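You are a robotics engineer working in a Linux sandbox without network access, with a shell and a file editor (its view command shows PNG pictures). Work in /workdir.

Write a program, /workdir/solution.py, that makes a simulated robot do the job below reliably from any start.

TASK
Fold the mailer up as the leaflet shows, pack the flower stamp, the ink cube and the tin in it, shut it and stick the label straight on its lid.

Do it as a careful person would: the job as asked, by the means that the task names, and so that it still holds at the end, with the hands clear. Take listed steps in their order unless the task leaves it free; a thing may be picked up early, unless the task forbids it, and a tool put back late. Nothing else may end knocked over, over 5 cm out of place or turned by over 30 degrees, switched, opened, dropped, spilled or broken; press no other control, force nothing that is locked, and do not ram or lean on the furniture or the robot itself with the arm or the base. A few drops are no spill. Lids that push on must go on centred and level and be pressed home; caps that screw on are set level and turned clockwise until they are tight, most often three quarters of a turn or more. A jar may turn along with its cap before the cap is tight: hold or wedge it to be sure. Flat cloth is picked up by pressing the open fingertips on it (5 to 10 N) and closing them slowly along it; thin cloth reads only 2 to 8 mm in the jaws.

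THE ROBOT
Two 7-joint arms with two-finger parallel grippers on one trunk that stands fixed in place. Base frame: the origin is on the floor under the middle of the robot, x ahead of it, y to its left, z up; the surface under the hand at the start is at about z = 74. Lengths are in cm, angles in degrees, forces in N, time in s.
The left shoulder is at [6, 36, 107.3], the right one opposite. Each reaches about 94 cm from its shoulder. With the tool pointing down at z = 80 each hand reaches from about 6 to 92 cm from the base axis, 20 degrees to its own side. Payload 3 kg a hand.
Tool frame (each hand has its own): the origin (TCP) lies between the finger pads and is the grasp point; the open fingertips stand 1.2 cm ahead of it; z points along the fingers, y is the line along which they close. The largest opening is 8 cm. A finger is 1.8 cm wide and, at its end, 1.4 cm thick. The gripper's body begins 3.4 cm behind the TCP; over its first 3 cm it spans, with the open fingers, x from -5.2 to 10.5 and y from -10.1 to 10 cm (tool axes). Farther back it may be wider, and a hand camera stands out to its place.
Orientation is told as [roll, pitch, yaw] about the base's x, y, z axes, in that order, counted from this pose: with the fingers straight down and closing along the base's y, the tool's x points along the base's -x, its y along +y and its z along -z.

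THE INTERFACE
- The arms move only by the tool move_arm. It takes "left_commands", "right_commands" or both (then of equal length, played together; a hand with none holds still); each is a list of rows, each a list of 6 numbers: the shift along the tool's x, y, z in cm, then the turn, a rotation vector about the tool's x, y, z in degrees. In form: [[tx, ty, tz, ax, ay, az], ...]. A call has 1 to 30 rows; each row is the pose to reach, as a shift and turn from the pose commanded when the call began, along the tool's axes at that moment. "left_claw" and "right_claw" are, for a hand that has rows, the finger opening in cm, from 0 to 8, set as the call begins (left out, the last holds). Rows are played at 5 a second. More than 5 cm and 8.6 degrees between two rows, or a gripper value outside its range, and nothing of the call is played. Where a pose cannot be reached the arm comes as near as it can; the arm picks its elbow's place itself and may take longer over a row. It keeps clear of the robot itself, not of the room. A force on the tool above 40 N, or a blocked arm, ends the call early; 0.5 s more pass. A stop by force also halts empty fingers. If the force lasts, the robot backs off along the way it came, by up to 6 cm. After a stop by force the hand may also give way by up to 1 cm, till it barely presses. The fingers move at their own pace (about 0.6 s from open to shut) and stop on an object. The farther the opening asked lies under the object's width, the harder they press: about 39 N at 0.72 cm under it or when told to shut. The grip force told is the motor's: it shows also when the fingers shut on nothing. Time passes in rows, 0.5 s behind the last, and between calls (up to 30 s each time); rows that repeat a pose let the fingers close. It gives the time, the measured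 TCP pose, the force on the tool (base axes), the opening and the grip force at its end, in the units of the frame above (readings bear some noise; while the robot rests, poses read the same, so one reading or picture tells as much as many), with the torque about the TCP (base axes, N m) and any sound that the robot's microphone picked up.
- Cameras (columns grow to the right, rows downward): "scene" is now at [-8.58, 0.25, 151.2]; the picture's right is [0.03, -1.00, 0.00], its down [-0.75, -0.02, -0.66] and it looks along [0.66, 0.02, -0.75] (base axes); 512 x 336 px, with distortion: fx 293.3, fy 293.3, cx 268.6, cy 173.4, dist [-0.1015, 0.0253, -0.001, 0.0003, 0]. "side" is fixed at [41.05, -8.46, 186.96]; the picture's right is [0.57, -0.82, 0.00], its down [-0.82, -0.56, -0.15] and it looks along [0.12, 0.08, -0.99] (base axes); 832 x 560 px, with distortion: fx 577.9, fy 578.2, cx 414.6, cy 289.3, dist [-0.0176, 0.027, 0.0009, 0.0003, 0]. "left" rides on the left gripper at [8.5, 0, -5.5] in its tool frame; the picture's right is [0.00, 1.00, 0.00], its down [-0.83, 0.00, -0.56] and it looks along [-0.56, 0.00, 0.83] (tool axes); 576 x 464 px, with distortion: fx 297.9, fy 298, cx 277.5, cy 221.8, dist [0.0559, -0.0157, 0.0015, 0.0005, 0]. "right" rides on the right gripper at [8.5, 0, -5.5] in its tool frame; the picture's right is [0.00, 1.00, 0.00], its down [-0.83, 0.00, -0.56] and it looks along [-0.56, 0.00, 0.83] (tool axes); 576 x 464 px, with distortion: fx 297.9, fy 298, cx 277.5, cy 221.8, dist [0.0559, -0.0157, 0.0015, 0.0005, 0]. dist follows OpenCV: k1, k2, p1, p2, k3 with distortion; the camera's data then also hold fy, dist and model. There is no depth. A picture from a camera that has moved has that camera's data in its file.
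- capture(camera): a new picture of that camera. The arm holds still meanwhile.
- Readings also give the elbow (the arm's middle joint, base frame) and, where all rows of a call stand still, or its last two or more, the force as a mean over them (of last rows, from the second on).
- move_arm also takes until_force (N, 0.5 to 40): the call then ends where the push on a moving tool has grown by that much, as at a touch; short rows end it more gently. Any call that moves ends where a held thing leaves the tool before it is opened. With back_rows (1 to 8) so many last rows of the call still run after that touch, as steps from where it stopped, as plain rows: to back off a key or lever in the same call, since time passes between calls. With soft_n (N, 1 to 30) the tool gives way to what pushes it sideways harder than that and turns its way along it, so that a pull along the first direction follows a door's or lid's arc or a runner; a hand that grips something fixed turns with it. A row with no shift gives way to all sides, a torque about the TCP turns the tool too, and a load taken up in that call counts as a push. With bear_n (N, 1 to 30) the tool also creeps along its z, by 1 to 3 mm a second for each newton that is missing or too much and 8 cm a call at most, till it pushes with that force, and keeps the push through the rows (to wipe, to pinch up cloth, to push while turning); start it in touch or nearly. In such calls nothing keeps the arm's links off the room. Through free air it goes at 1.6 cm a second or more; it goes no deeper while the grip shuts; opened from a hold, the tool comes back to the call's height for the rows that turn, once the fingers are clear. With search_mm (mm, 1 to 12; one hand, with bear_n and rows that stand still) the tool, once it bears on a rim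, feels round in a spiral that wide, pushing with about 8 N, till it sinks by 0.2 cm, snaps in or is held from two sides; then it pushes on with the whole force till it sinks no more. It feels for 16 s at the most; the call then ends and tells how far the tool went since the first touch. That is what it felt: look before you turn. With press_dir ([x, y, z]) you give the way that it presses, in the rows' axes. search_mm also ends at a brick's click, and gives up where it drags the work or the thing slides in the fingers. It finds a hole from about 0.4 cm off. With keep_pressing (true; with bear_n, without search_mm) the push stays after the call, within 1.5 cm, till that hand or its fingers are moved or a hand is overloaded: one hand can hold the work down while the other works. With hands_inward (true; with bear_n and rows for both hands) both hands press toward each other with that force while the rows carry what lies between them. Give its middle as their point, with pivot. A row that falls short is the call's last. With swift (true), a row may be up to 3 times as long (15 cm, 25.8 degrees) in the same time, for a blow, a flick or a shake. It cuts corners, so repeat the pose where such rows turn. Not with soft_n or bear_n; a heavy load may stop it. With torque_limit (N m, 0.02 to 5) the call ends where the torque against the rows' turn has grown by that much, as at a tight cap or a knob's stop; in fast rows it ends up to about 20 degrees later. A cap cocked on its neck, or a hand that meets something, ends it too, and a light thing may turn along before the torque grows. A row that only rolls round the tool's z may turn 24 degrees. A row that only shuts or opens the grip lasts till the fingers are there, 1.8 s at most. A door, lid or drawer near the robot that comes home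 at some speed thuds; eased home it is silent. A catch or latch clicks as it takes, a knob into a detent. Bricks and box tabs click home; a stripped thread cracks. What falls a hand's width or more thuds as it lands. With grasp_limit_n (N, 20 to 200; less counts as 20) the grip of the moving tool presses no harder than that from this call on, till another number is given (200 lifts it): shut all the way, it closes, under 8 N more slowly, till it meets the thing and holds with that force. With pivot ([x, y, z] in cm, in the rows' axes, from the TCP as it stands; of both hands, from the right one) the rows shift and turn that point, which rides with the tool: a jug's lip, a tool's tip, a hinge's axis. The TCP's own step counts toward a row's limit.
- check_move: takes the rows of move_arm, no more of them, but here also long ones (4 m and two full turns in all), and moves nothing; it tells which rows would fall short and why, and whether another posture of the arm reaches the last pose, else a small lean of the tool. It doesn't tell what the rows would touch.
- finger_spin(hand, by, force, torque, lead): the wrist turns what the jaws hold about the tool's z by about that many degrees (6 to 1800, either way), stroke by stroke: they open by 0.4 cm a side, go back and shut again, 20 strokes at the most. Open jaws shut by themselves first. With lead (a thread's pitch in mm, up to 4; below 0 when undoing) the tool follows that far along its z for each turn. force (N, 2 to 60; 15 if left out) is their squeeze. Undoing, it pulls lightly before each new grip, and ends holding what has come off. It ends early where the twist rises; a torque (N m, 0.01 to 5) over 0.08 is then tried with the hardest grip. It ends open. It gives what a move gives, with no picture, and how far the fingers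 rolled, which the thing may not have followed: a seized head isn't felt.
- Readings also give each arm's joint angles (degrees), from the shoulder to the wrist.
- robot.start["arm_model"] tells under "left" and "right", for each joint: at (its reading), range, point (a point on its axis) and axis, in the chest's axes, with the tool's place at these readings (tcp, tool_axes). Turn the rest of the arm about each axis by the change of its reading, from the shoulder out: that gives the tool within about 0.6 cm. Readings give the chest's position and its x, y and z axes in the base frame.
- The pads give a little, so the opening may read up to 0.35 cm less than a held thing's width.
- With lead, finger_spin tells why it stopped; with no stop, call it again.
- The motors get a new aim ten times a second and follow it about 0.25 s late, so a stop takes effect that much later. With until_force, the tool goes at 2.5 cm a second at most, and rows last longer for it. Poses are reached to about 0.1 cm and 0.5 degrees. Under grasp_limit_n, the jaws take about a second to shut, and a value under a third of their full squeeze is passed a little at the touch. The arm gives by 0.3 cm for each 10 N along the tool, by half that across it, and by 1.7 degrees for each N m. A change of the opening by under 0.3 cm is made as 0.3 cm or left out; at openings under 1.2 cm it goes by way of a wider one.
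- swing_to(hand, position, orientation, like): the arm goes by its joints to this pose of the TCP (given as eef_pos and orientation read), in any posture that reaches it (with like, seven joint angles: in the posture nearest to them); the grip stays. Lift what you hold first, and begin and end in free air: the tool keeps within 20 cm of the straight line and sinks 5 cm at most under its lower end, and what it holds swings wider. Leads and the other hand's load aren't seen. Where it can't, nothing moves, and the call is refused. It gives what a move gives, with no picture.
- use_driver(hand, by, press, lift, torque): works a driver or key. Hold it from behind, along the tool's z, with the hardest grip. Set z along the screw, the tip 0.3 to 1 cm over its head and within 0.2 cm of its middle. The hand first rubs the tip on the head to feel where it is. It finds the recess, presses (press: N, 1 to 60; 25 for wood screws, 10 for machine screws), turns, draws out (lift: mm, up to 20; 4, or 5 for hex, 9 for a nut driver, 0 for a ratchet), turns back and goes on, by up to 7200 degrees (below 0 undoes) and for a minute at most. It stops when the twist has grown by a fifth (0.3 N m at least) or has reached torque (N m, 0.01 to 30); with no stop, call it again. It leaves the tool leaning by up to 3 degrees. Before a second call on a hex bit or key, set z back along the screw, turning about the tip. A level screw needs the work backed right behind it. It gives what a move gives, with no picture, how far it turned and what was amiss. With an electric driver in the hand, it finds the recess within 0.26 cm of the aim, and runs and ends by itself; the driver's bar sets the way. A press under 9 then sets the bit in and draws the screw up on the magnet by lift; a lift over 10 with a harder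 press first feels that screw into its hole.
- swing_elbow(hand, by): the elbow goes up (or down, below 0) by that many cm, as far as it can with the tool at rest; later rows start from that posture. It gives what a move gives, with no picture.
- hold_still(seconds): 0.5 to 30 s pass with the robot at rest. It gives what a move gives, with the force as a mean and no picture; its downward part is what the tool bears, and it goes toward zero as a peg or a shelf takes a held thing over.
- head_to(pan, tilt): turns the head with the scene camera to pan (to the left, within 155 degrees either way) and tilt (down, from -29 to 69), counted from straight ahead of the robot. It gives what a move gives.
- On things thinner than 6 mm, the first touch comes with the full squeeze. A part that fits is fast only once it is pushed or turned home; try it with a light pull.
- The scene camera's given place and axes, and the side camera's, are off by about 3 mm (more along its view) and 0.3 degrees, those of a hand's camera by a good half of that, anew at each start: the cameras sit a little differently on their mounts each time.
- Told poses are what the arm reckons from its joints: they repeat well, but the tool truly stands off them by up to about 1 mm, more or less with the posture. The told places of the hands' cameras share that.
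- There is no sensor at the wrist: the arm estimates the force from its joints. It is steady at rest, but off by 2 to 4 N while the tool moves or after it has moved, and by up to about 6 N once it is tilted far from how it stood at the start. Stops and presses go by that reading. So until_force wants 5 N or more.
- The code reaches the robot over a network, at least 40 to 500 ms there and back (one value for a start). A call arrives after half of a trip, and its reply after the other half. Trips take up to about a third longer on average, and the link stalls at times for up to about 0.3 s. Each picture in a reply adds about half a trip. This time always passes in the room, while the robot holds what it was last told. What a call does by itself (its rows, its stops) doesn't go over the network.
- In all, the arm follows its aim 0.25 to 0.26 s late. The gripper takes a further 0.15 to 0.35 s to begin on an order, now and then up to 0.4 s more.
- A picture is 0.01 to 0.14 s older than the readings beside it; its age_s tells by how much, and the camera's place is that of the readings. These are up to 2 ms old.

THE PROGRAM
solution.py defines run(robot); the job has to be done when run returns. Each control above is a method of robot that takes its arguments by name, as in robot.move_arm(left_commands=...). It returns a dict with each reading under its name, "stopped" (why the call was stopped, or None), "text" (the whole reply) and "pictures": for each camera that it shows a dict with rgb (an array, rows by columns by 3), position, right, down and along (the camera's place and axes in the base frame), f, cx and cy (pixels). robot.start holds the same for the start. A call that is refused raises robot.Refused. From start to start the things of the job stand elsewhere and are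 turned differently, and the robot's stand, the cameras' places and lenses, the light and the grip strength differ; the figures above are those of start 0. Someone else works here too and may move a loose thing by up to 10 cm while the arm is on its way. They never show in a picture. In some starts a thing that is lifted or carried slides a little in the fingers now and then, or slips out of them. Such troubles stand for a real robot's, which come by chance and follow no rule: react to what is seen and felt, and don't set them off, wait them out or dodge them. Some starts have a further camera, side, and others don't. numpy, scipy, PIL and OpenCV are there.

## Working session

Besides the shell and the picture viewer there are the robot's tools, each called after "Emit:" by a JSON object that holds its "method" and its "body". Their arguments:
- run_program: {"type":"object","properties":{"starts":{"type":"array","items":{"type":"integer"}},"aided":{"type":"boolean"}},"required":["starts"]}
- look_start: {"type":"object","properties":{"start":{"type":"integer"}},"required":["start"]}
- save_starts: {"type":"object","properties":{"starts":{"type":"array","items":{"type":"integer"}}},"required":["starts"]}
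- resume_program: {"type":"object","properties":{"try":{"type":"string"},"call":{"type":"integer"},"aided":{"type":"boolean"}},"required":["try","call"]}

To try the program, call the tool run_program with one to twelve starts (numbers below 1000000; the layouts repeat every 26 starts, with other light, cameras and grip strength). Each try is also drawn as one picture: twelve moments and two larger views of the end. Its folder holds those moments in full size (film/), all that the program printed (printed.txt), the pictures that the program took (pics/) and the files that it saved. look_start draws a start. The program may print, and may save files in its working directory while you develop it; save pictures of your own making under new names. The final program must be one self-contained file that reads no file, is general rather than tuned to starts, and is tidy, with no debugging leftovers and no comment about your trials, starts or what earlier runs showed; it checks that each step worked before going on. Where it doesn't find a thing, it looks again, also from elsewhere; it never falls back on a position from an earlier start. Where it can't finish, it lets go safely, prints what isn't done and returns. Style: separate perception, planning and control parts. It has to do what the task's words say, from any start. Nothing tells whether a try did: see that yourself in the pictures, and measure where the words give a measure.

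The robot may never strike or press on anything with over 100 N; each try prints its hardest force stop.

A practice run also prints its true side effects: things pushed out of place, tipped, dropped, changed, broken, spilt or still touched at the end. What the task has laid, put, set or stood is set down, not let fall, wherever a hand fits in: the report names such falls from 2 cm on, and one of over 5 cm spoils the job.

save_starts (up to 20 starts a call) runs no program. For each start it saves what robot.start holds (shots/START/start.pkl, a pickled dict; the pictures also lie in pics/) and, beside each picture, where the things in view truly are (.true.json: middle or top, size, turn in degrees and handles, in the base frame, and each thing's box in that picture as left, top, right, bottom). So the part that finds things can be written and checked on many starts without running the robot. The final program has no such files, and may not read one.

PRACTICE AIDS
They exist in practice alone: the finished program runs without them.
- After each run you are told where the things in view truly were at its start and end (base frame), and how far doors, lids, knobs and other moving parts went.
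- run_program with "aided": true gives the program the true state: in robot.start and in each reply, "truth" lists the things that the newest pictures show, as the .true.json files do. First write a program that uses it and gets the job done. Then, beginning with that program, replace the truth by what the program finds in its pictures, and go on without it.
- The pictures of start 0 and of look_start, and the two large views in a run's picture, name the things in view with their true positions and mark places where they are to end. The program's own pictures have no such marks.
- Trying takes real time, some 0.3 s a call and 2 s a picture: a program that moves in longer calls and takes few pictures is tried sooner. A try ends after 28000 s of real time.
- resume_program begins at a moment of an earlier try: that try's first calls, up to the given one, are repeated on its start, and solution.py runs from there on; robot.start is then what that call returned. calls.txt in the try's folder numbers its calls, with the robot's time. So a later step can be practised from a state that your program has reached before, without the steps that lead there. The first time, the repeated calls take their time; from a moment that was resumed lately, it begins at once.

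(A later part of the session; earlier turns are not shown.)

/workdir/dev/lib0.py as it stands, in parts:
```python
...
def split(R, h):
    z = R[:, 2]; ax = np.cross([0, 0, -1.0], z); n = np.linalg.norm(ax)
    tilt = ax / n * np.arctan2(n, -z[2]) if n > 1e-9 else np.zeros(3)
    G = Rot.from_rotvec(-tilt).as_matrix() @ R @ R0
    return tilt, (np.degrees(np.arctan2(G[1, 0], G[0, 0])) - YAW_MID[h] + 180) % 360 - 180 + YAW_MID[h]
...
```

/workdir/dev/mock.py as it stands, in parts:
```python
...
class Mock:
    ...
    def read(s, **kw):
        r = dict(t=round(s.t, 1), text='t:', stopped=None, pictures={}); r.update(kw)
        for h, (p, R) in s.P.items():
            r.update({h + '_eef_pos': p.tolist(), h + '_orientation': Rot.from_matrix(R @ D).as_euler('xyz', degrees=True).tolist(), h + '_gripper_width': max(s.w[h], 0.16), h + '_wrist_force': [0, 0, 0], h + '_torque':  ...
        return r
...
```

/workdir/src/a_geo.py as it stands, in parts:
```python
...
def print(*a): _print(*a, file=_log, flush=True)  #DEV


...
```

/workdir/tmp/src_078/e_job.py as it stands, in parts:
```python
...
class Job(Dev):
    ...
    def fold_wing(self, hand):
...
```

```bash
cd /workdir; sed -n 142,171p src/e_job.py; sed -n 221,302p src/e_job.py; sed -n 36,90p src/bd_poses.py
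```

```text
    def see_board(self):
        if self.mock(): return self.room.set_board(self.board)  #DEV
        self.board = find_board(self.view('scene')) or self.board
        self.room.set_board(self.board)

    # --- Making room

    def clear_board(self):
        """Slides the board aside a little where it lies on the blank or leaves too little room."""
        arms, shift = self.arms, self.room.make_room(self.box)
        if not shift.any():
            return
        on_board = board_hold(self.board)
        on_blank = self.box @ tool((4, 0, CARD + 1), self.box.R.T @ -Y, at=(0, 0, TIP))
        arms.move({'left': [on_board.shifted(14 * Z), on_board.shifted(2 * Z)],
                   'right': [on_blank.shifted(14 * Z), on_blank]}, {'left': 6, 'right': 5})
        with suppress(Trouble):
            arms.press_down('right', 20)
            if not arms.go('left', on_board, step=0.5, until_force=9):
                arms.touch_down('left')
                arms.bear('left', 9, 4)
                arms.shift('left', shift, step=0.4, bear_n=9)
                self.board = self.board.shifted(shift)
        self.trace(f'board slid {shift}', 'left')  #DEV
        self.draw_back()
        self.look()
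        self.see_board()

    # --- Holding the work

    def feel_edge(self, hand, on_edge, length, inward, force):
        """Slides a fingertip along the table against a flat panel's edge till it pushes with that force.
        Returns how far the aim then lies beyond the edge, and its height."""
        arms = self.arms
        touched = arms.touch_down(hand)         # there is no table beside an edge that overhangs it
        floor = self.here(hand).p[2] - TIP if touched else -0.1
        height, out = floor + 0.05, length + 0.5
        self.go(hand, on_edge(length + 0.8, floor + 0.3), on_edge(length + 0.6, floor + 0.1), *[on_edge(out, height)] * 2)
        idle, push = arms.force(hand), 0
        while push < force:
            told = (self.box.inverse() @ arms.pose(hand)).p[2] - TIP
            height += np.clip(floor + 0.03 - told, -0.04, 0.04) + (0.03 if (arms.force(hand) - idle)[2] > 4 else 0)
            out -= 0.25 if push < 3.5 else 0.15
            if out < length - 1.5:
                raise Trouble("a panel's edge was not felt")
            self.go(hand, *[on_edge(out, height)] * 2, step=0.1)
            push = (idle - arms.force(hand)) @ self.box.R @ inward
            if self.mock(): push = (length - out) * 30  #DEV
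            else: print(f'   squeeze {length - out:.2f} h{height - floor:.2f} z{(self.box.inverse() @ arms.pose(hand)).p[2] - TIP - floor:.2f} P{push:.0f} Z{(arms.force(hand) - idle)[2]:.0f}')  #DEV
        self.trace(f'edge beyond {length - out - 0.35:.2f} floor {height:.2f}', hand)  #DEV
        return length - out - 0.35, height

    def lift_edge(self, hand, up, behind, over):
        """Lifts a panel by the edge that the fingertip clings to, as a fingernail would, then folds it from behind."""
        self.go(hand, *up)
        self.trace('64', hand)  #DEV
        self.go(hand, *behind, step=1.5)
        self.trace('behind', hand)  #DEV
        self.go(hand, *over, step=1.5)

    # --- The front and back walls

    def lift_front(self, force):
        arms, (worker, hold, on_edge) = self.arms, front_lift(self.box)
        holder, start = OTHER[worker], on_edge(FRONT + 0.8, 1.0)
        self.trace('to front')  #DEV
        self.go_both({worker: [self.aside(worker, start)], holder: [self.aside(holder, hold)]}, {worker: 0, holder: 0})
        arms.set_elbow(worker, SPREAD)
        arms.set_elbow(holder, SPREAD)
        self.go_both({worker: [start.shifted(vec(0, 1, 7)), start], holder: [hold.shifted(12 * Z), hold]})
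        arms.press_down(holder, HOLD)
        self.lift_edge(worker, *edge_ways(on_edge, FRONT, *self.feel_edge(worker, on_edge, FRONT, Y, force), 104))
        arms.wait(3)
        self.trace('front over', worker)  #DEV
        self.go_aside(worker, self.here(worker).shifted(-6 * Y), start.shifted(7 * Z), like=start, step=3)
        self.let_go(holder)

    def raise_front(self):
        forces = iter((8, 7, 10, 7, 9))
        self.persist('the front wall did not rise', lambda: self.lift_front(next(forces)),
                     lambda: self.seen_folded('front', 40, 55, 10), tries=5)

    def take_front(self, lean):
        """Closes the jaws round the front wall where it leans, which draws the blank under the hand.
        Returns the grip, with the blank lying on the table."""
        grip, ahead = front_grip(lean), -3.7 / np.tan(np.radians(max(self.angles['front'], 40))) * Y
        over = grip.shifted(ahead)
        drawn = min((ahead, ahead / 2, 0 * ahead),
                    key=lambda end: sum(self.room.crowding(self.box @ Pose(v)) for v in (end, end - ahead)))
        low, high = grip.shifted(drawn).backed(-0.7), grip.shifted(drawn + 0.7 * Z)
        self.from_aside('right', over.backed(9), over.backed(4), claw=6)
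        self.go('right', over.backed(-0.7), low, step=2)
        self.go('right', *[low] * 4, grip.shifted(drawn), high, high, high, claw=0)
        self.box = self.box @ Pose(drawn)
        self.trace('pinched', 'right')  #DEV
        if self.arms.opening('right') < CARD / 2:
            raise Trouble('the front wall is not in the jaws')
        self.arms.touch_down('right', 1.8)
        return Pose((*grip.p[:2], self.here('right').p[2]), grip.R)

    def leave_front(self, grip):
        self.go('right', *[grip.shifted(-d * Y) for d in (0, 0.3, 0.7, 1.0, 1.0)], claw=7)
        clear = grip.shifted(-Y).backed(5)
        self.go_aside('right', clear, clear.shifted(vec(3, 0, 5)))
        self.box = self.box @ Pose(0.7 * Y)

    def draw_blank(self, grip, goal):
        frames = [goal] if self.box.near(goal, 5, 8) else self.room.way(self.box, goal)
        self.arms.go('right', *[frame @ grip.shifted(0.4 * Z) for frame in frames], goal @ grip, step=2.5, swing=6)
        self.box = goal
        self.trace('placed', 'right')  #DEV

    return box.inverse() @ tool(place, camera)


def board_hold(board):
    """Fingertips between the things on the board."""
    spot = max(board @ [(0, y, 1) for y in (-4.2, 4.2)], key=lambda spot: np.linalg.norm(spot[:2] - SHOULDER['left']))
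    return tool(spot, max((sign * board.R[:, 1] for sign in (1, -1)), key=lambda v: v @ vec(-0.5, 1, 0)), at=(0, 0, TIP))


def edge_ways(on_edge, length, beyond, floor, last):
    """Three ways for a fingertip that presses on a flat panel's edge: up with that edge, round behind the
    panel when it has sprung back, and over till the panel is folded by `last`."""
    def on_arc(angle, radius, under=0.0):
        a = np.radians(angle)
        return on_edge(radius * np.cos(a) - beyond, floor + radius * np.sin(a) - under)

    up = [on_arc(a, length - np.interp(a, [0, 8, 25, 45, 64], [0.35, 0.35, 0.5, 0.5, 0.35])) for a in steps(0, 64, 4)]
    behind = [on_arc(62, length + 1), on_arc(35, length + 1.5), on_arc(15, length + 1.2), on_arc(15, length + 0.7, 0.9)]
    over = [on_arc(a, np.interp(a, [70, 100], [length, length - 1.2]), np.interp(a, [15, 25, 70, 100], [0.9, 1.2, 1.2, 0]))
            for a in steps(10, last, 7)]
    return up + up[-1:] * 5, behind, over


def front_lift(box):
    """For the flat blank as it lies: the hand that lifts the front wall, the other hand's hold on the base, and
    on_edge(out, height), which puts the lifting fingertip that far from the crease and that high."""
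    worker = 'right' if box.R[1, 1] > -0.05 else 'left'
    outward, ahead, _ = box.R.T @ (OUTWARD[worker] * Y)
    x = 5.0 * np.sign(outward) if abs(outward) > 0.5 else -3.0 * np.sign(box.R[0, 0])
    hold = standing(tool((x - 4.5 * outward, 3.4, 0), Y, (-14 * outward, 30), at=(FINGER, 0, TIP)), 0, CARD + 1)

    def on_edge(out, height):
        lean = np.interp(out, [1.0, 4.0], [17, 0]) * vec(outward, min(1.3 * ahead, 0))
        pose = tool((x, -DEPTH - out, height), -Y, lean, at=(-FINGER, 0, TIP))
        return pose.shifted(-THICK * abs(np.sin(np.radians(lean[0]))) * Z)

    return worker, hold, on_edge


def front_grip(lean):
    """Pinches the front wall and holds it upright."""
    return tool((5.0, -DEPTH, HEIGHT - 1.2), X, (lean, 0))


def carried_base(grip, angle):
    """The grip on the front wall, with the base folded up from the back wall by that angle."""
    return grip.turned(FRONT_CREASE, X, 0.7 * angle).turned(BACK_CREASE, X, -angle)


def back_hold():
    return standing(tool((-9.0, 11.5, 0), Y, (-3, 33), at=(FINGER, 0, TIP)), 0, CARD + 1)


def flap_hold(hand):
    """On the left the hand keeps off the lid's wing, on the right it keeps off the feeder."""
```

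```bash
cd /workdir; W=200 ./L2 079 2619 "== raise_front" | head -34; echo; W=200 ./L2 079 2611 "== raise_front" | head -16; echo; W=200 ./L2 079 2624 "== raise_front" | head -14; echo;  W=200 ./L2 079 2609 "== clear_board" | head -18; W=200 ./L2 077 196 "== raise_front" | head -10
```

```text
== raise_front call 25
36 to front: b~0 (41.1,-3.2,0.1 -81 0) 
   swung 45.3 r None [-93  59 102 144 -61  71  40] [-94  57 102 144 -60  70  39]
   swung 49.6 l None [ -83   58  101  142  -62   71 -113] [ -84   58  101  142  -61   71 -113]
   squeeze -0.25 h0.01 z0.05 P0 Z-1
   squeeze 0.00 h-0.01 z0.03 P2 Z-0
   squeeze 0.25 h-0.01 z0.02 P8 Z2
66 edge beyond -0.10 floor -0.00: (41.1,-3.2,0.1 -81 0)  | r p=[  4.97 -12.88   1.23] F=[ 3.2 -9.1  2.8] w=0.0 H=22 q=[-34  50  61 152 -92  42  98]
71 64: (41.2,-3.2,0.1 -80 0)  | r p=[ 5.15 -9.48  6.17] F=[-0.5 -0.5  0. ] w=0.0 H=22 q=[-47  47  70 154 -87  36  89]
73 behind: (41.2,-3.2,0.1 -80 0)  | r p=[  4.95 -13.39   2.08] F=[0.8 0.6 1.2] w=0.0 H=20 q=[-36  48  62 153 -90  41  98]
80 front over: (41.2,-3.2,0.1 -80 0)  | r p=[ 5.41 -5.67  5.44] F=[-0.7 -1.5  1.1] w=0.0 H=20 q=[-48  52  63 149 -92  28  85]
   mismatch [0.023, 0.022]
   look 10 err [-0.14 -0.07] -0.2 F=-1/0
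   RETRY the front wall did not rise
87 to front: b~0 (41.2,-3.2,0.1 -80 0) 
   >> 99.8 c49 ['stopped in row 15 (right hand):  40 N ; ']
   >> 101.2 c50 ['stopped in row 4 (right hand):  40 N ; ']
   >> 101.9 c51 ['stopped in row 1 (right hand):  40 N ; ']
   >> 106.9 c54 ['stopped in row 15 (right hand):  40 N ; ']
   squeeze -0.25 h0.04 z0.06 P0 Z-0
   squeeze 0.00 h0.01 z0.02 P1 Z-1
   squeeze 0.25 h0.02 z0.01 P9 Z-0
118 edge beyond -0.10 floor 0.06: (41.2,-3.1,0.1 -80 0)  | r p=[  4.95 -12.84   1.25] F=[ 2.2 -8.4  0. ] w=0.0 H=22 q=[-32  46  59 152 -90  38  98]
122 64: (41.3,-3.1,0.1 -80 0) F=60 | r p=[ 5.1  -9.69  6.63] F=[ 3.6 -9.8 13. ] w=0.04 H=21 q=[-45  42  69 154 -83  32  87]
124 behind: (41.3,-3.1,0.1 -80 0) F=28 | r p=[  4.93 -13.39   2.11] F=[0.6 0.5 0.5] w=0.0 H=22 q=[-32  44  60 153 -88  37  97]
131 front over: (41.3,-3.1,0.1 -80 0) F=103 | r p=[ 5.38 -5.81  5.54] F=[-0.8 -2.8  2.5] w=0.0 H=22 q=[-45  47  61 149 -90  23  85]
   mismatch [0.026, 0.025]
   look 11 err [-0.06 -0.04] 0.1 F=55/103
== place_blank call 69
139 to pinch: f~56 b~0 (41.3,-3.1,0.1 -80 0) 
148 pinched: (38.8,-3.6,0.6 -80 4) F=85 B=2 | r p=[ 5.03 -5.88  5.71] F=[ 0.8  0.7 -0.1] w=0.15 q=[-47  59  74 150 -87  55  -1]
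155 placed: (41.0,-1.0,0.1 -90 0) | r p=[ 5.01 -5.84  4.82] F=[-0.4  0.9  0.7] w=0.15 q=[-38  61  71 143 -85  56   8]
   mismatch [0.027]
   look 12 err [-0.12 -0.06] 0.6 F=55/90

== raise_front call 25
38 to front: f~0 b~0 (43.7,-6.9,0.1 -127 0) 
   swung 45.2 l None [-76  58  99 140 -62  71  25] [-77  56  99 140 -60  70  23]
   swung 49.4 r None [-99  59 102 144 -61  71 -98] [-99  58 102 144 -61  71 -98]
   squeeze -0.25 h0.01 z0.01 P-1 Z0
   squeeze 0.00 h0.03 z0.01 P4 Z2
   squeeze 0.15 h0.05 z0.01 P6 Z3
   squeeze 0.30 h0.07 z0.03 P10 Z5
68 edge beyond -0.05 floor 0.09: (43.8,-7.0,0.1 -127 0)  | l p=[ -5.02 -12.92   1.25] F=[ -2.2 -13.3   2.6] w=0.0 H=22 q=[-29  58  62 138 -85  49  62]
   >> 69.7 c38 ['stopped in row 8 (right hand):  40 N ; ']
75 64: (44.0,-7.1,0.1 -128 0) F=6 | l p=[-5.16 -9.44  6.28] F=[ 1.3 -1.  -1.4] w=0.0 H=22 q=[-35  57  68 138 -83  44  57]
77 behind: (44.0,-7.1,0.1 -128 0) F=6 | l p=[ -4.89 -13.41   2.15] F=[ 0.2 -0.9  1.4] w=0.0 H=22 q=[-30  56  63 139 -84  48  62]
84 front over: (44.0,-7.1,0.1 -128 0) F=6 | l p=[-5.2  -5.89  5.46] F=[-1.4 -0.6 -1.3] w=0.0 H=22 q=[-35  62  64 134 -90  34  57]
   mismatch [0.022, 0.022]
   look 10 err [-0.02  0.11] 0.2 F=5/6
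   RETRY the front wall did not rise

== raise_front call 25
46 to front: (54.5,-13.1,0.1 -32 0) 
   swung 53.5 r None [-94  58  95 132 -62  72 -22] [-94  55  94 132 -60  70 -23]
   swung 57.4 l None [-58  58  91 125 -62  73 -58] [-58  58  91 125 -62  73 -59]
   squeeze -0.25 h0.04 z-0.01 P-1 Z1
   squeeze 0.00 h0.08 z-0.04 P5 Z1
   squeeze 0.15 h0.12 z-0.02 P7 Z1
   squeeze 0.30 h0.16 z0.07 P8 Z0
   >> 80.4 c38 ['stopped in row 3 (left hand):  40 N ; ']
   squeeze 0.45 h0.12 z0.01 P9 Z0
84 edge beyond 0.10 floor 0.16: (54.7,-13.0,0.1 -32 0)  | r p=[  5.19 -12.78   1.25] F=[ 3.7 -7.7  1.1] w=0.0 H=22 q=[-60  61  62 132 -84  52   5]
90 64: (54.8,-12.8,0.1 -32 0) F=63 | r p=[ 5.26 -9.52  6.59] F=[ 3.4 -6.6  8.8] w=0.0 H=21 q=[-66  64  70 133 -77  48   0]
92 behind: (54.8,-12.8,0.1 -32 0) F=30 | r p=[  4.92 -13.28   2.11] F=[ 1.2 -0.6 -0.1] w=0.0 H=21 q=[-62  60  64 134 -83  52   5]
100 front over: (54.8,-12.8,0.1 -32 0) F=104 | r p=[ 5.22 -5.82  5.66] F=[ 1.6 -3.   1.2] w=0.0 H=21 q=[-63  71  68 129 -77  43  -3]

== clear_board call 10
   >> 34.1 c17 ['stopped in row 10 (left hand):  40 N ; ']
37 board slid [0.  3.8 0. ]: (43.3,7.6,0.1 -64 0)  | l p=[-24.71  16.52   2.14] F=[-0.2 -0.9  5.3] w=6.0 H=20 q=[ -5  21   2 150  -6   7  17]
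   >> 38.8 c21 ['stopped in row 2 (right hand):  40 N ; ']
   mismatch [0.021]
   look 8 err [ 0.17 -0.08] 0.1 
== raise_front call 29
49 to front: f~0 b~0 (43.4,7.6,0.1 -64 0) 
   swung 60.9 r None [-76  58  99 140 -62  71  36] [-76  56  99 140 -60  70  35]
   swung 65.8 l None [-100   59  102  144  -61   71 -110] [-100   58  102  144  -61   71 -110]
   squeeze -0.25 h0.03 z0.03 P-1 Z-0
   squeeze 0.00 h0.03 z0.06 P0 Z0
   squeeze 0.25 h-0.00 z-0.01 P7 Z1
   squeeze 0.40 h0.04 z0.00 P11 Z2
86 edge beyond 0.05 floor 0.07: (43.4,7.6,0.1 -64 0)  | r p=[  4.97 -12.81   1.23] F=[  2.4 -11.5   1.8] w=0.0 H=20 q=[-24  57  62 138 -84  48  76]
91 64: (43.6,7.7,0.1 -63 0) F=60 | r p=[ 5.14 -9.54  6.58] F=[ 2.3 -7.9 10.4] w=0.0 H=20 q=[-33  56  68 139 -83  42  72]
93 behind: (43.6,7.7,0.1 -63 0) F=28 | r p=[  5.   -13.29   2.09] F=[-0.1  0.3  0.1] w=0.0 H=21 q=[-25  56  63 140 -84  47  77]
100 front over: (43.6,7.7,0.1 -63 0) F=103 | r p=[ 5.21 -5.67  5.56] F=[-0.8 -1.4  1.1] w=0.0 H=20 q=[-33  61  64 134 -90  35  71]
== raise_front call 10
10 to front: f~0 (44.8,-5.3,0.1 -59 0) 
   swung 17.6 r None [-97  59 102 144 -61  71  15] [-97  57 102 144 -60  70  15]
   swung 21.7 l None [-80  58 100 141 -62  71 -88] [-80  57 100 141 -61  71 -89]
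   >> 33.0 c17 ['stopped in row 15 (right hand):  40 N ; ']
   squeeze -0.25 h0.03 z0.08 P1 Z-0
   squeeze 0.00 h-0.01 z0.01 P3 Z2
   squeeze 0.25 h0.01 z0.02 P11 Z2
44 edge beyond -0.10 floor 0.01: (44.8,-5.2,0.1 -59 0)  | r p=[  4.97 -12.94   1.22] F=[  3.  -11.6   1.7] w=0.0 H=20 q=[-50  54  62 150 -92  45  60]
49 64: (45.0,-5.2,0.1 -58 0) F=60 | r p=[ 5.12 -9.68  6.54] F=[ 1.7 -9.7 13.2] w=0.01 H=20 q=[-58  53  71 150 -85  41  52]
```

```bash
cd /workdir; grep -v "#DEV" src/c_ctrl.py | sed -n '/^class Arms/,$p'
```

```text
class Arms:
    """Both arms, moved through poses given in the base frame."""

    def __init__(self, robot):
        self.robot = robot
        self.reading = robot.start
        self.clicks = 0
        self.adrift = set()     # hands whose aim was read under load, and is to be read anew in free air
        self.pressing = {}      # hand -> the force with which it holds the work down
        self.aim = {hand: self.pose(hand) for hand in OUTWARD}
        self.limbs = {hand: Limb(robot.start, hand) for hand in OUTWARD}

    def pose(self, hand):
        R = Rotation.from_euler('xyz', self.reading[f'{hand}_orientation'], degrees=True).as_matrix()
        return Pose(self.reading[f'{hand}_eef_pos'], R @ TOOL_DOWN)

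    def opening(self, hand):
        return self.reading[f'{hand}_gripper_width']

    def joints(self, hand):
        return self.reading[f'{hand}_joint angles']

    def gripping(self, hand):
        return self.reading[f'{hand}_finger_force'] > 10

    def force(self, hand):
        return np.array(self.reading[f'{hand}_wrist_force'])

    def move(self, ways, claws=None, step=4.5, swing=8.0, loaded=False, **options):
        """Plays hand -> list of poses, the n-th poses of both hands reached together. Ends early, and returns why,
        at a touch that was asked for ('touch', or 'knock' if it was hard) or, `loaded`, where the load is 'lost'."""
        count = max(len(way) for way in ways.values())
        goals = [{hand: way[min(k, len(way) - 1)] for hand, way in ways.items()} for k in range(count)]
        rows, jolts = self._rows(goals, step, swing), 0
        for hand in ways:
            self.pressing.pop(hand, None)
        while rows:
            done, stop = self._play(rows[:30], claws or {}, options)
            if stop in ('jolt', 'knock'):       # an overload ends the other hand's push as well
                for hand, force in list(self.pressing.items()):
                    self.hold_down(hand, force)
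            if stop in ('touch', 'knock') or (stop == 'lost' and loaded):
                return stop
            jolts += stop is not None
            if stop == 'short' or jolts > 2:
                raise Trouble('a move was cut short')
            rows = self._rows(rows[done:], min(step, 2.5), swing) if stop else rows[done:]
        return None

    def _rows(self, goals, step, swing):
        rows, now = [], dict(self.aim)
        for goal in goals:
            n = max(rows_needed(now[hand], goal[hand], hand, step, swing) for hand in goal)
            rows += [{hand: between(now[hand], goal[hand], (i + 1) / n, hand) for hand in goal} for i in range(n)]
            now.update(goal)
        return rows

    def _play(self, rows, claws, options):
        """One call. Returns how many rows are done, and what stopped it, if anything."""
        call = dict(options)
        for hand in rows[0]:
            shifts = [self.aim[hand].inverse() @ row[hand] for row in rows]
            call[f'{hand}_commands'] = [[*map(float, s.p), *map(float, Rotation.from_matrix(s.R).as_rotvec(degrees=True))]
                                        for s in shifts]
            if hand in claws:
                call[f'{hand}_claw'] = float(claws[hand])
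        self.reading = self.robot.move_arm(**call)
        text, stopped = self.reading['text'], self.reading['stopped']
        self.clicks += sum(line.count('click') for line in text.splitlines() if line.startswith('heard'))
        short = 'out of reach' in text
        for hand in rows[0]:
            far = np.linalg.norm(rows[-1][hand].p - self.aim[hand].p) > 2
            self.aim[hand] = rows[-1][hand]
            if stopped or short or 'bear_n' in options:
                self.aim[hand] = self.pose(hand)
                self.adrift.add(hand)
            elif hand in self.adrift and far and np.linalg.norm(self.force(hand)) < 6:
                self.aim[hand] = self.pose(hand)
                self.adrift.remove(hand)
        if short or not stopped:
            return len(rows), 'short' if short else None
        row = re.search(r'stopped in row (\d+)', text)
        done = min(int(row.group(1)) if row else len(rows), len(rows)) - 1
        if 'left the tool' in text:
            return done, 'lost'
        if 'until_force' in options:
            return done, 'knock' if 'passed its limit' in text else 'touch'
        return done, 'jolt'

    def go(self, hand, *poses, claw=None, **options):
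        return self.move({hand: list(poses)}, None if claw is None else {hand: claw}, **options)

    def shift(self, hand, v, **options):
        return self.go(hand, self.aim[hand].shifted(v), **options)

    def grip(self, hand, opening, **options):
        self.go(hand, self.aim[hand], claw=opening, **options)

    def swing(self, hand, pose, like):
        """Goes to a pose in free air, in the posture nearest to these joint angles. Returns whether it could."""
        angles = Rotation.from_matrix(pose.R @ TOOL_DOWN).as_euler('xyz', degrees=True)
        try:
            self.reading = self.robot.swing_to(hand=hand, position=pose.p.tolist(), orientation=angles.tolist(),
                                               like=[float(angle) for angle in like])
        except self.robot.Refused:
            return False
        self.aim[hand] = self.pose(hand)
        return not self.reading['stopped']

    def travel(self, hand, pose, like):
        """Swings to a pose. If no way there is found, tries again with the hand upright, and at last goes there by rows."""
        for stop in (righted(self.aim[hand], 1).shifted(6 * Z), righted(pose, 1).shifted(6 * Z)):
            if self.swing(hand, pose, like):
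                return
            with suppress(Trouble):
                self.go(hand, stop)
        if not self.swing(hand, pose, like):
            self.go(hand, pose)

    def picture(self, camera):
        reply = self.robot.capture(camera=camera)
        return reply['pictures'][camera]

    def turn_head(self, pan, tilt):
        self.reading = self.robot.head_to(pan=pan, tilt=tilt)

    def wait(self, seconds):
        self.reading = self.robot.hold_still(seconds=seconds)

    def set_elbow(self, hand, spread, rise=0.0):
        """In free air, gives an arm the posture to begin a step from. Left to itself, the elbow drifts. Spread far out,
        it keeps the wrist bent and away from the other arm. If the hand has to swing round for it, it first rises that far."""
        limb, now = self.limbs[hand], self.joints(hand)
        joints = limb.posture(self.aim[hand], spread)
        (_, height, _), (_, height_now, spread_now) = limb.forward(joints), limb.forward(now)
        change = abs(joints - now)
        if change.max() < 10:
            return
        if min(spread, spread_now) > 12 and change[[2, 4]].max() < 90:
            self.reading = self.robot.swing_elbow(hand=hand, by=float(height - height_now))
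        else:
            if rise:
                self.shift(hand, rise * Z)
            self.swing(hand, self.aim[hand], limb.posture(self.aim[hand], spread))

    def touch_down(self, hand, depth=1.4):
        """From a centimetre over a surface, lowers the hand ever more slowly. Returns whether it touched."""
        over, drops = self.aim[hand], [0.3, 0.5, 0.65, *np.arange(0.75, depth, 0.04)]
        for _ in range(3):
            stop = self.go(hand, *[over.shifted(-drop * Z) for drop in drops], until_force=5)
            if stop != 'knock':
                return stop is not None
            self.go(hand, over)     # the hand has given way, so its height tells nothing
        raise Trouble(f'the {hand} hand could not touch down gently')

    def bear(self, hand, force, rows, **options):
        """Pushes straight down with that force for so many rows."""
        down = [float(v) for v in self.aim[hand].R.T @ -Z]
        self.go(hand, *[self.aim[hand]] * rows, bear_n=force, press_dir=down, **options)

    def hold_down(self, hand, force):
        self.aim[hand] = self.pose(hand)
        self.bear(hand, force, 4, keep_pressing=True)
        self.pressing[hand] = force

    def press_down(self, hand, force):
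        """Lowers the fingertips onto what lies a centimetre under them and leaves them pressing."""
        if not self.touch_down(hand, 1.8):
            raise Trouble(f'the {hand} hand felt nothing under it')
        self.hold_down(hand, force)

    def lift_off(self, hand):
        self.shift(hand, 3 * Z)
        self.aim[hand] = self.pose(hand)
```

```bash
cd /workdir; sed -n '44,58p' runs/079_start2619/calls.txt; grep -n "c49\|c50\|c51\|c54" runs/079_start2619/log.txt; sed -n '12,20p' runs/077_start196/calls.txt; grep -n "#DEV" src/c_ctrl.py | cut -c1-220
```

```text
44 87.0 s capture
45 88.1 s move_arm
46 90.7 s move_arm
47 95.0 s move_arm
48 96.3 s move_arm
49 99.8 s move_arm
50 101.2 s move_arm
51 101.9 s move_arm
52 102.7 s move_arm
53 103.5 s move_arm
54 106.9 s move_arm
55 108.2 s move_arm
56 109.0 s move_arm
57 112.1 s move_arm
58 113.4 s move_arm
22:   >> 99.8 c49 ['stopped in row 15 (right hand):  40 N ; ']
23:   >> 101.2 c50 ['stopped in row 4 (right hand):  40 N ; ']
24:   >> 101.9 c51 ['stopped in row 1 (right hand):  40 N ; ']
25:   >> 106.9 c54 ['stopped in row 15 (right hand):  40 N ; ']
12 17.6 s swing_to
13 21.7 s swing_to
14 24.5 s move_arm
15 27.9 s move_arm
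16 29.4 s move_arm
17 33.0 s move_arm
18 34.4 s move_arm
19 35.3 s move_arm
20 38.2 s move_arm
13:        self.calls = 0  #DEV
45:            if getattr(self, 'hook', 0) and len(rows) > self.chunk and not options: self._play(rows[:self.chunk], claws or {}, options); self.hook(list(ways)[0]); rows = rows[self.chunk:]; continue  #DEV
47:            getattr(self, 'hook', 0) and self.hook(list(ways)[0])  #DEV
77:        self.calls += 1  #DEV
79:        extra = [l for l in text.split('\n') if not l.startswith(('t:', 'left_', 'right_', 'chest', 'head pan', 'left joints allow', 'right joints allow', 'stops so far', 'hardest press')) and 'as was asked' not in l]
80:        extra += [l for l in text.split('\n') if l not in extra and any(w in l.lower() for w in ('click', 'sound', 'hear', 'thud'))]  #DEV
81:        if extra: print('   >>', self.reading['t'], f'c{self.calls}', [e.replace('the force on the tool passed its limit at', '').replace('(the readings are from after the stop)', '').replace('the commanded pose is no
93:            e = self.aim[hand].inverse() @ self.pose(hand); a = np.degrees(Rotation.from_matrix(e.R).magnitude())  #DEV
94:            if (np.linalg.norm(e.p) > 0.3 or a > 1.5) and np.linalg.norm(self.force(hand)) < 6 and hand not in self.adrift: print(f'   off {hand[0]} c{self.calls}', self.pose(hand).p - self.aim[hand].p, f'{a:.1f}', np
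121:            print('   refused', traceback.format_exc().split('\n')[-2], hand, np.int32(self.joints(hand)), np.int32(like), self.aim[hand].p, pose.p)  #DEV
123:        self.calls += 1  #DEV
124:        type(self.robot).__name__ == 'Mock' or print('   swung', self.reading['t'], hand[0], self.reading['stopped'], np.int32(like), np.int32(self.reading[hand + '_joint angles']))  #DEV
140:        self.calls += 1; self.shot = reply  #DEV
145:        self.calls += 1  #DEV
149:        self.calls += 1  #DEV
154:        if type(self.robot).__name__ == 'Mock': spread = self.robot.segment(hand, spread)  #DEV
163:            self.calls += 1; type(self.robot).__name__ == 'Mock' or print('   elbow', hand[0], f"{spread_now:.0f} {spread} {limb.forward(self.reading[hand + '_joint angles'])[2]:.0f}", self.pose(hand).p - self.aim[ha
```

```bash
cd /workdir; grep -h "lid 46" runs/07[0-9]_start*/log.txt | grep -o "F=\[[^]]*\]" | python3 -c "
import sys,numpy as np
F=[np.linalg.norm([float(x) for x in l.strip()[3:-1].split()]) for l in sys.stdin]
print(len(F),np.round(sorted(F),0))"; grep -h "look" runs/0[5-7][0-9]_start*/log.txt | grep -o "[LR]w=[-0-9]*/[-0-9]*" | sed 's/[LR]w=//' | tr '/' ' ' | sort -n | awk '{printf "%s/%s ", $1,$2}' | cut -c1-700; echo; grep -h "wing done" runs/0[5-7][0-9]_start*/log.txt | wc -l; sed -n 689,785p src/e_job.py | grep -n "#DEV" | cut -c1-170; sed -n 1,15p src/e_job.py; cat build; cat final | head -30
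```

```text
63 [ 1.  2.  2.  2.  2.  2.  2.  3.  3.  3.  3.  3.  3.  3.  3.  3.  3.  3.
  4.  4.  4.  4.  4.  4.  4.  4.  4.  4.  4.  4.  4.  4.  4.  4.  4.  4.
  5.  5.  5.  5.  5.  5.  5.  5.  5.  5.  5.  6.  6.  6.  6.  6.  6.  6.
  7.  7.  7.  7.  9. 26. 31. 31. 31.]
4/-1 55/51 56/54 77/74 84/96 85/96 85/97 92/98 92/98 94/100 95/98 95/98 95/99 96/94 96/97 96/97 96/99 97/100 97/95 97/97 97/98 97/99 98/100 98/100 98/100 98/100 98/95 98/96 98/96 98/97 99/100 99/100 99/94 99/95 99/96 99/96 99/96 99/96 99/98 99/98 99/98 99/98 99/99 99/99 99/99 100/100 100/100 100/100 100/97 100/97 100/98 100/98 100/98 100/98 100/98 100/99 100/99 100/99 100/99 101/100 101/100 101/100 101/100 101/100 101/167 101/97 101/97 101/98 101/98 101/98 101/99 101/99 101/99 101/99 101/99 101/99 101/99 101/99 102/100 102/100 102/100 102/100 102/100 102/97 102/98 102/98 102/99 102/99 102/99 102/99 103/100 103/100 103/100 103/95 103/98 103/98 103/99 103/99 103/99 103/99 104/100 104/100 104/1

132
6:        self.trace('before tuck', 'left')  #DEV
7:        if getattr(self, 'watch', 0): self.verbose(6)  #DEV
10:        self.verbose(0); self.trace('opened', 'left')  #DEV
16:        self.trace('to lid', 'left')  #DEV
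21:            self.trace('lid 27', 'left')  #DEV
27:        self.trace('on edge', 'left')  #DEV
28:        if getattr(self, 'watch', 0) and tuck >= 20: self.verbose(5)  #DEV
30:        self.verbose(0); self.trace('creased', 'left')  #DEV
33:        if self.mock(): return  #DEV
43:        self.trace('lid 46', 'left')  #DEV
45:            if getattr(self, 'spoil', 0): pose = pose.shifted(-1.2 * Y)  #DEV
47:            self.trace('lower', 'left')  #DEV
48:        if getattr(self, 'spoil', 0): passing = [p.shifted(-1.2 * Y) for p in passing]; self.spoil = 0  #DEV
50:        self.trace('passed', 'left')  #DEV
53:        self.trace('deep', 'left')  #DEV
61:        self.trace('on lid', 'right')  #DEV
66:        self.trace('lid 86', 'right')  #DEV
70:        self.trace('lid pressed', 'right')  #DEV
72:        self.trace('shut', 'right')  #DEV


# ---------------------------------------------------------------------------
# Control: the steps of the job
# ---------------------------------------------------------------------------

HOLD = 21.0                 # the force that holds the work down
SPREAD = 60.0               # degrees by which the elbows are swung outward for most steps
FREE_AIR = 10.0             # the height from which an arm may be swung by its joints
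CREASE_TIME = 6.0           # a fold sets while it is held


class Job(Dev):
    """Poses given to go() are in the blank's frame, which `box` places on the table."""

#!/usr/bin/env python3
import sys; sys.path.insert(0, '/workdir/dev')
from layouts import layout
S = {None: []}; keys = [None]
for a in sys.argv[1:]:
    if a[0] == '<':     # <run_start:call,run_start:call  following stages apply to these resumed moments
        keys = []
        for b in a[1:].split(','):
            run, call = b.split(':'); st = [x for x in map(eval, open(f'/workdir/runs/{run}/states.txt')) if x[0] == int(call)][-1]
            t = [float(l.split()[1]) for l in open(f'/workdir/runs/{run}/calls.txt') if l.split()[0] == call][0]
            keys.append(t); S.setdefault(t, [f'!job.restore({st[0]}, {st[2]})'])
    elif a[0] == '@': keys = [int(n) for n in a[1:].split(',')]
    else:
        for k in keys: S.setdefault(k, []).extend("survey clear_board raise_front place_blank raise_back stand_walls fold_side('left') move_box('left',job.room.places()[1]) fold_side('right') pack move_box('right',job.room.places()[1]) fold_wing('right') fold_wing('left') shut_lid stick_label".split() if a == 'all' else [a])
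C = {n: [*layout(n)['mailer']['centre'][:2], layout(n)['mailer']['yaw']] for n in S if type(n) is int}
open('/workdir/solution.py', 'w').write(''.join(open(f'/workdir/src/{f}.py').read() for f in 'a_geo b_blank bb_see bc_plan bd_poses c_ctrl d_truth e_job z_run'.split()) + f'STAGES = {S}\nCENTRES = {C}\n')
#!/usr/bin/env python3
import sys
text = ''.join(open(f'/workdir/src/{f}.py').read() for f in '_head a_geo b_blank bb_see bc_plan bd_poses c_ctrl e_job z_final'.split())
text = ''.join(l for l in text.splitlines(True) if not l.rstrip().endswith('#DEV')).replace('class Job(Dev):', 'class Job:')
open(sys.argv[1] if len(sys.argv) > 1 else '/workdir/solution.py', 'w').write(text)
```

```bash
cd /workdir; python3 - <<'E'
from PIL import Image
import glob
fs=sorted(glob.glob('runs/079_start2602/pics/*_*.png'))
print([f.split('/')[-1] for f in fs if int(f.split('/')[-1][:3])>320])
E
sed -n '/^def track_mailer/,/^def /p' src/bb_see.py | head -60; cat src/z_final.py
```

```text
['331_scene.png', '332_left.png', '333_right.png', '352_scene.png', '353_left.png', '354_right.png', '367_scene.png', '381_scene.png', '382_left.png', '383_right.png', '392_scene.png', '407_scene.png', '408_left.png', '409_right.png', '418_scene.png', '433_scene.png', '434_left.png', '435_right.png', '444_scene.png', '459_scene.png', '460_left.png', '461_right.png']
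def track_mailer(views, box, angles, free, guesses):
    """The best fit from any of the guesses at the folds, the first being the likeliest.
    It searches round `box` if none is good."""
    fits = [fit_mailer(views, box, {**angles, **guess}, free) for guess in guesses]
    if min(fit.mismatch for fit in fits) > GOOD_FIT:
        fits += [fit_mailer(views, search_mailer(views[0], box, fit.angles), fit.angles, free) for fit in fits]
    print('   mismatch', [round(float(fit.mismatch), 3) for fit in fits])  #DEV
    return min(fits, key=lambda fit: fit.mismatch + 0.004 * (fit is not fits[0]))


def likeliest(view, box, angles, guesses):


def run(robot):
    job = Job(robot)
    steps_left = {'fold the mailer': job.fold_mailer, 'pack it': job.pack, 'shut it': job.shut,
                  'stick the label on': job.stick_label}
    try:
        for name, step in list(steps_left.items()):
            step()
            del steps_left[name]
    except (Trouble, robot.Refused) as trouble:
        print(f'Stopped: {trouble}. Not done: {", ".join(steps_left)}.')
        with suppress(Trouble, robot.Refused):
            job.give_up()
    else:
        print('The mailer is folded, packed, shut and labelled.')
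```

```bash
cd /workdir; grep -H "lid 46" runs/07[0-9]_start*/log.txt | grep -E "F=\[[^]]*(2[0-9]|3[0-9])\.[0-9 ]\]" | cut -c1-230; grep -n "pkl" src/*.py | cut -c1-260; sed -n 86,123p src/e_job.py | grep "#DEV" | cut -c1-260; ls dev; cat src/z_run.py
```

```text
runs/072_start138/log.txt:748 lid 46: (37.8,8.1,0.1 -114 0) lid=65 tuck=-34 Lt=86 Lw=98 Ro=90 Rt=98 Ri=82 Rfe=90 Rbe=90 Rw=109 | l p=[-3.08 -4.15 13.17] F=[ 3.3  9.4 24.3] w=0.0 H=18 q=[-56  44  87 148 -56  56 -44]
runs/079_start2602/log.txt:823 lid 46: tk[-0.61 14.6 ] tip[-2.4  12.44] (50.0,4.0,0.1 -104 0) lid=26 tuck=114 Lt=99 Lw=72 Ro=90 Rt=88 Ri=92 Rfe=90 Rbe=90 Rw=99 | l p=[-3.15 -4.01 13.77] F=[-2.4 10.8 28.6] w=0.0 H=20 q=[-42  49  77
runs/079_start2602/log.txt:873 lid 46: tk[-0.63 14.6 ] tip[-2.49 12.46] (51.8,3.9,0.1 -110 0) lid=26 tuck=114 Lt=99 Lw=70 Ro=90 Rt=87 Ri=92 Rfe=90 Rbe=90 Rw=99 | l p=[-3.19 -4.08 13.78] F=[-1.  10.3 28.9] w=0.0 H=20 q=[-41  52  76
runs/079_start2602/log.txt:923 lid 46: tk[-0.67 14.6 ] tip[-2.53 12.46] (52.9,3.7,0.1 -111 0) lid=26 tuck=114 Lt=99 Lw=67 Ro=90 Rt=87 Ri=92 Rfe=90 Rbe=90 Rw=99 | l p=[-3.26 -4.1  13.79] F=[-0.4 11.8 28.8] w=0.0 H=21 q=[-40  53  76
src/d_truth.py:45:        pickle.dump(dict(pic=r['pictures'][cam], truth=r.get('truth'), box=self.box and (self.box.p, self.box.R), angles=dict(self.angles), true_angles=dict(self.seen), correction=(self.correction.p, self.correction.R)), open(f'v{self.shots:0
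        self.keep(camera)  #DEV
        if self.mock(): return self.angles.update(guesses[0]) or 0  #DEV
        self.compare(free)  #DEV
agg.py
arms.py
cam.py
chk.py
contr.py
e1.py
e2.py
e3.py
e4.py
e5.py
e6.py
fe.py
fitik.py
front.py
grid.py
help.py
items.py
lab3.py
lab4.py
lab_ik.py
lab_ik2.py
labmock.py
layouts.py
lib0.py
mis.py
mock.py
mocklid.sh
model.py
pc.py
pin.py
pin2.py
plan.py
plan2.py
q.py
regress.py
runmock.py
see.py
show.py
stats.py
sub.py
sw.py
sw2.py
sweep.py
tilts.py
tones.py
verify.py
vis.py
x1.py


def run(robot):
    job = Job(robot)
    if job.mock(): robot.job, robot.outlines = job, mailer_outlines
    try:
        stages = STAGES[None]
        m = robot.T['mailer'] if job.mock() else things(robot.start).get('mailer')
        for n, c in CENTRES.items():
            if m and np.hypot(*np.subtract(m['centre'][:2], c[:2])) < 0.3 and abs(m['yaw'] - c[2]) < 2: stages = STAGES.get(n, stages)
        if not job.mock() and robot.start['t'] > 1: stages = STAGES[min((k for k in STAGES if type(k) is float), key=lambda k: abs(k - robot.start['t']))]
        for stage in stages:
            job.mock() or print('==', stage[:30], 'call', job.arms.calls)
            job.mock() or job.save(stage)
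            exec(stage[1:], globals(), dict(job=job)) if stage[0] == '!' else eval('job.' + stage + ('' if stage.endswith(')') else '()'))
    except Exception:
        job.report()
    job.mock() or print('== end call', job.arms.calls)
```

```bash
cd /workdir; cat dev/regress.py | head -50; sed -n 40,47p src/d_truth.py | cut -c1-400; sed -n '/^def fit_mailer/,/^def search/p' src/bb_see.py | head -70; nproc
```

```text
import sys,os,pickle,glob; sys.path.insert(0,'/workdir/dev'); os.chdir('/workdir/tmp')
from multiprocessing import Pool
G=[]
for p in ('/workdir/tmp/old.py','/workdir/solution.py'):
    g={}; exec(open(p).read().replace("open('log.txt', 'w')", "open('/dev/null','w')"),g); G.append(g)
import numpy as np
def one(f):
    d=pickle.load(open(f,'rb')); T=G[0]['things'](d)
    if 'mailer' not in T or d['box'] is None or 'back' not in d['angles']: return None
    out=[]
    for g in G:
        v=g['View'](d['pic'],g['Pose'](*d['correction'])); m=T['mailer']; true=g['flat_pose'](*m['centre'][:2],74,m['yaw'])
        ang=dict(d['angles'])
        if ang.get('right top',0)<80 and ang.get('left top',0)<80: return None
        for k,a in d['true_angles'].items():
            if ('wing' in k or k in('lid','tuck') or 'right' in k and 'right top' not in ang): ang[k]=a
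        fit=g['fit_mailer']([v],true@g['flat_pose'](0.2,0.3,0,0),ang,['back']); e=true.inverse()@fit.box; out.append((*e.p[:2],e.yaw,fit.mismatch))
    return f[14:],out
F=sorted(glob.glob('/workdir/runs/070_start*/v*_scene.pkl')+glob.glob('/workdir/runs/06[57]_start*/v*_scene.pkl'))
R=[r for r in Pool(2).map(one,F) if r]; A=np.array([r[1] for r in R]); np.set_printoptions(precision=2,suppress=True)
print(len(A),'mean',A.mean(0),'sd',A.std(0),'max',abs(A).max(0),sep='\n')
for f,o in R:
    if np.hypot(*o[1][:2])>0.4 or abs(o[1][2])>1.5: print(f,np.array(o).ravel())
    def report(self):
        print('   TROUBLE', [l.strip().split(', in ')[-1] if 'line' in l else l for l in traceback.format_exc().split('\n') if 'line' in l or 'Error' in l or 'Trouble:' in l], [np.int32(self.arms.reading[k + "_joint angles"]).tolist() for k in ("left", "right")])
    shots = 0
    def keep(self, cam):
        r = self.arms.shot; self.shots += 1
        pickle.dump(dict(pic=r['pictures'][cam], truth=r.get('truth'), box=self.box and (self.box.p, self.box.R), angles=dict(self.angles), true_angles=dict(self.seen), correction=(self.correction.p, self.correction.R)), open(f'v{self.shots:02d}_{cam}.pkl', 'wb'))
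    def pretend(self):
        self.box = self.true_box(); self.label = self.true_item('label'); self.board = self.true_item('project board')
def fit_mailer(views, box, angles, free=(), blurs=(1.5, 0.6, 0.15)):
    """Refines the mailer's pose and the `free` ones of its folds by its outline. Also gives the mismatch that is left."""
    sights = [Outline(view, box) for view in views]

    def state(values):
        folds = {name: angles.get(name, 0) + value for name, value in zip(free, values[3:])}
        return box @ flat_pose(*values[:2], 0, values[2]), {**angles, **folds}

    def misfit(values, blur):
        outlines = mailer_outlines(*state(values))
        return np.concatenate([sight.misfit(outlines, blur).ravel() for sight in sights])

    box, angles = state(descend(misfit, [0.15, 0.15, 0.5] + [2.0] * len(free), [3, 3, 10] + [25] * len(free), blurs))
    return Fit(box, angles, max(sight.mismatch(mailer_outlines(box, angles)) for sight in sights))


def search_mailer(view, box, angles):
2
```

```bash
cd /workdir; W=200 ./L2 072 138 "== fold_wing('right')" | head -30; for d in runs/0[5-7][0-9]_start*; do [ -f $d/log.txt ] || continue; python3 - $d <<'E'
import sys,re
d=sys.argv[1]
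t=open(d+'/log.txt').read()
i=t.find("== fold_wing('right')"); j=t.find('== shut_lid')
if i<0: sys.exit()
h=None
for l in t[i:j].split('\n'):
    m=re.search(r'\(([-\d.]+),([-\d.]+),[-\d.]+ (-?\d+)',l)
    if 'wall held' in l and m: h=int(m[3])
    if 'wing done' in l and m and h is not None and abs(int(m[3])-h)>3: print(d,h,l[:150])
E
done
```

```text
== fold_wing('right') call 289
608 wall held: (46.6,2.6,0.1 -90 0) Lt=86 Li=93 | l p=[-8.29 -3.8   7.89] F=[-0.5  1.1 20.4] w=0.0 q=[ -70   83   65  147 -111   32    5]
608 to wing: (46.6,2.6,0.1 -90 0) Lt=86 Li=93 | r p=[29.3   0.99 22.  ] F=[-0.8  0.1  0.6] w=4.0 H=20 q=[-84  59 101 142 -62  72  56]
   swung 612.8 r None [ 13 -10   0 148   0  41  12] [ 12 -10   0 148   0  42  12]
629 wing 155: (46.4,2.5,0.1 -91 0) lid=-4 Lt=86 Li=93 Rt=86 Rw=168 | r p=[ 4.71  4.04 13.27] F=[-2.7  1.3 -1.7] w=0.0 H=22 q=[ 21  26   0 129 102  67 -65]
637 wing done: (46.4,2.6,0.1 -91 0) Lt=86 Rt=86 Ri=94 Rw=99 | r p=[28.99  1.02 21.93] F=[-4.2  1.3 -1.8] w=0.0 q=[  7  -9   6 148   1  41  11]
   mismatch [0.098, 0.098]
   look 33 err [-0.27  0.22] 0.7/89 lid=-1/-1 Rw=105/99
== fold_wing('left') call 306
   swung 650.4 r None [-84  58 101 142 -62  71 -17] [-84  57 101 143 -61  70 -17]
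   TROUBLE ['persist', '<lambda>', 'sweep_wing', 'hold_wall', 'press_down', '<run_path>.Trouble: the right hand felt nothing under it'] [[-72, 59, 104, 131, -57, 79, -29], [-54, 75, 63, 140, -116, 25,
   mismatch [0.114, 0.139]
   look 36 err [-0.21 -0.09] 0.3 B=80/89 Lw=4/-1 lid=17/1
   RETRY the lid's left wing is not folded in
   elbow r 48 60.0 58 [ 0.1  -0.06  0.  ]
680 wall held: (39.0,7.3,0.3 -123 2) Lt=86 Rt=86 Ri=94 Rw=99 | r p=[ 8.41 -3.95  7.76] F=[-1.2 -2.9 18.5] w=0.0 q=[ -29   57   71  150 -136   51  103]
680 to wing: (39.0,7.3,0.3 -123 2) Lt=86 Rt=86 Ri=94 Rw=99 | l p=[-17.04   2.58  28.08] F=[-0.6 -0.7  1. ] w=8.0 H=18 q=[-72  59 105 132 -57  79 -28]
   swung 687.1 l None [  0 -11   0 150   0  41 -33] [ -1 -11   0 150   0  41 -33]
704 wing 155: (39.1,7.3,0.4 -123 3) lid=-4 Lt=86 Lw=166 Rt=97 Ri=83 Rw=99 | l p=[-4.7   4.24 13.24] F=[ 1.1 -2.4 -0.9] w=0.0 H=21 q=[  4  28   7 125  62  82 -64]
712 wing done: (38.8,7.2,0.1 -123 0) Lt=86 Lw=98 Rw=99 | l p=[-29.26  -8.24  21.96] F=[-0.3  0.1  0.9] w=0.0 q=[ -3 -12   3 150   0  41 -33]
   mismatch [0.097, 0.095]
   look 39 err [-0.22  0.08] 0.6 B=95/91 Lw=106/98 lid=-7/-1
== shut_lid call 335
728 wall held: (38.8,7.2,0.4 -123 3) Lt=86 Rt=97 Ri=83 Rw=99 | r p=[ 8.47 -4.08  7.73] F=[ 1.3 -2.4 19.9] w=0.0 q=[ -28   55   70  150 -136   49  105]
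728 to lid: (38.8,7.2,0.4 -123 3) Lt=86 Rt=97 Ri=83 Rw=99 | l p=[-15.16  -5.42  27.92] F=[-0.3 -0.5  0.8] w=8.0 H=20 q=[ 14 -24   5 152   2  52 -72]
   swung 733.9 l None [-99  59 102 144 -61  71 -78] [-100   58  102  144  -61   71  -79]
739 lid 27: (38.7,7.4,0.6 -121 5) lid=21 tuck=3 Lw=98 Rt=97 Ri=83 Rw=99 | l p=[-3.2  -0.43 21.65] F=[-0.1  0.5  1.2] w=0.0 H=20 q=[-64  46 101 144 -53  61 -46]
740 on edge: (38.7,7.4,0.6 -120 5) lid=20 tuck=4 Lw=98 Rt=97 Ri=83 Rw=100 | l p=[-3.22 -1.19 22.97] F=[-0.1  1.   2. ] w=0.0 H=21 q=[-71  48 107 150 -60  56 -42]
744 creased: (38.8,7.4,0.3 -121 2) lid=39 Lw=98 Rt=98 Ri=83 Rw=99 | l p=[-3.32 -1.56 17.27] F=[-1.7 -1.   3.9] w=0.0 H=22 q=[-69  43  96 155 -78  41 -32]
748 lid 46: (37.8,8.1,0.1 -114 0) lid=65 tuck=-34 Lt=86 Lw=98 Rt=98 Ri=82 Rw=109 | l p=[-3.08 -4.15 13.17] F=[ 3.3  9.4 24.3] w=0.0 H=18 q=[-56  44  87 148 -56  56 -44]
runs/072_start149 -90 801 wing done: (45.6,11.8,0.1 -99 0) lid=9 Lo=90 Lt=96 Li=83 Lfe=90 Lbe=90 Lw=-26 | r p=[28.93  1.97 22.01] F=[ 0.2  0.2 -0.1] w=0.0 q=[ 11  -8   6 14
runs/077_start193 -90 740 wing done: (47.2,0.6,0.1 -86 0) Lo=90 Lt=87 Lbe=90 Ro=90 Rt=86 Ri=94 Rfe=90 Rbe=90 Rw=98 | r p=[29.01  0.92 21.96] F=[ 1.  -2.3 -0.9] w=0.0 q=[  8
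runs/079_start2602 -85 732 wing done: (50.7,2.9,0.1 -110 0) Lt=87 Lfe=90 Lw=74 Ro=90 Rt=88 Ri=92 Rw=99 | l p=[-28.88   3.01  22.05] F=[-0.4 -0.8 -0.6] w=0.0 q=[  2 -11   1 1
```

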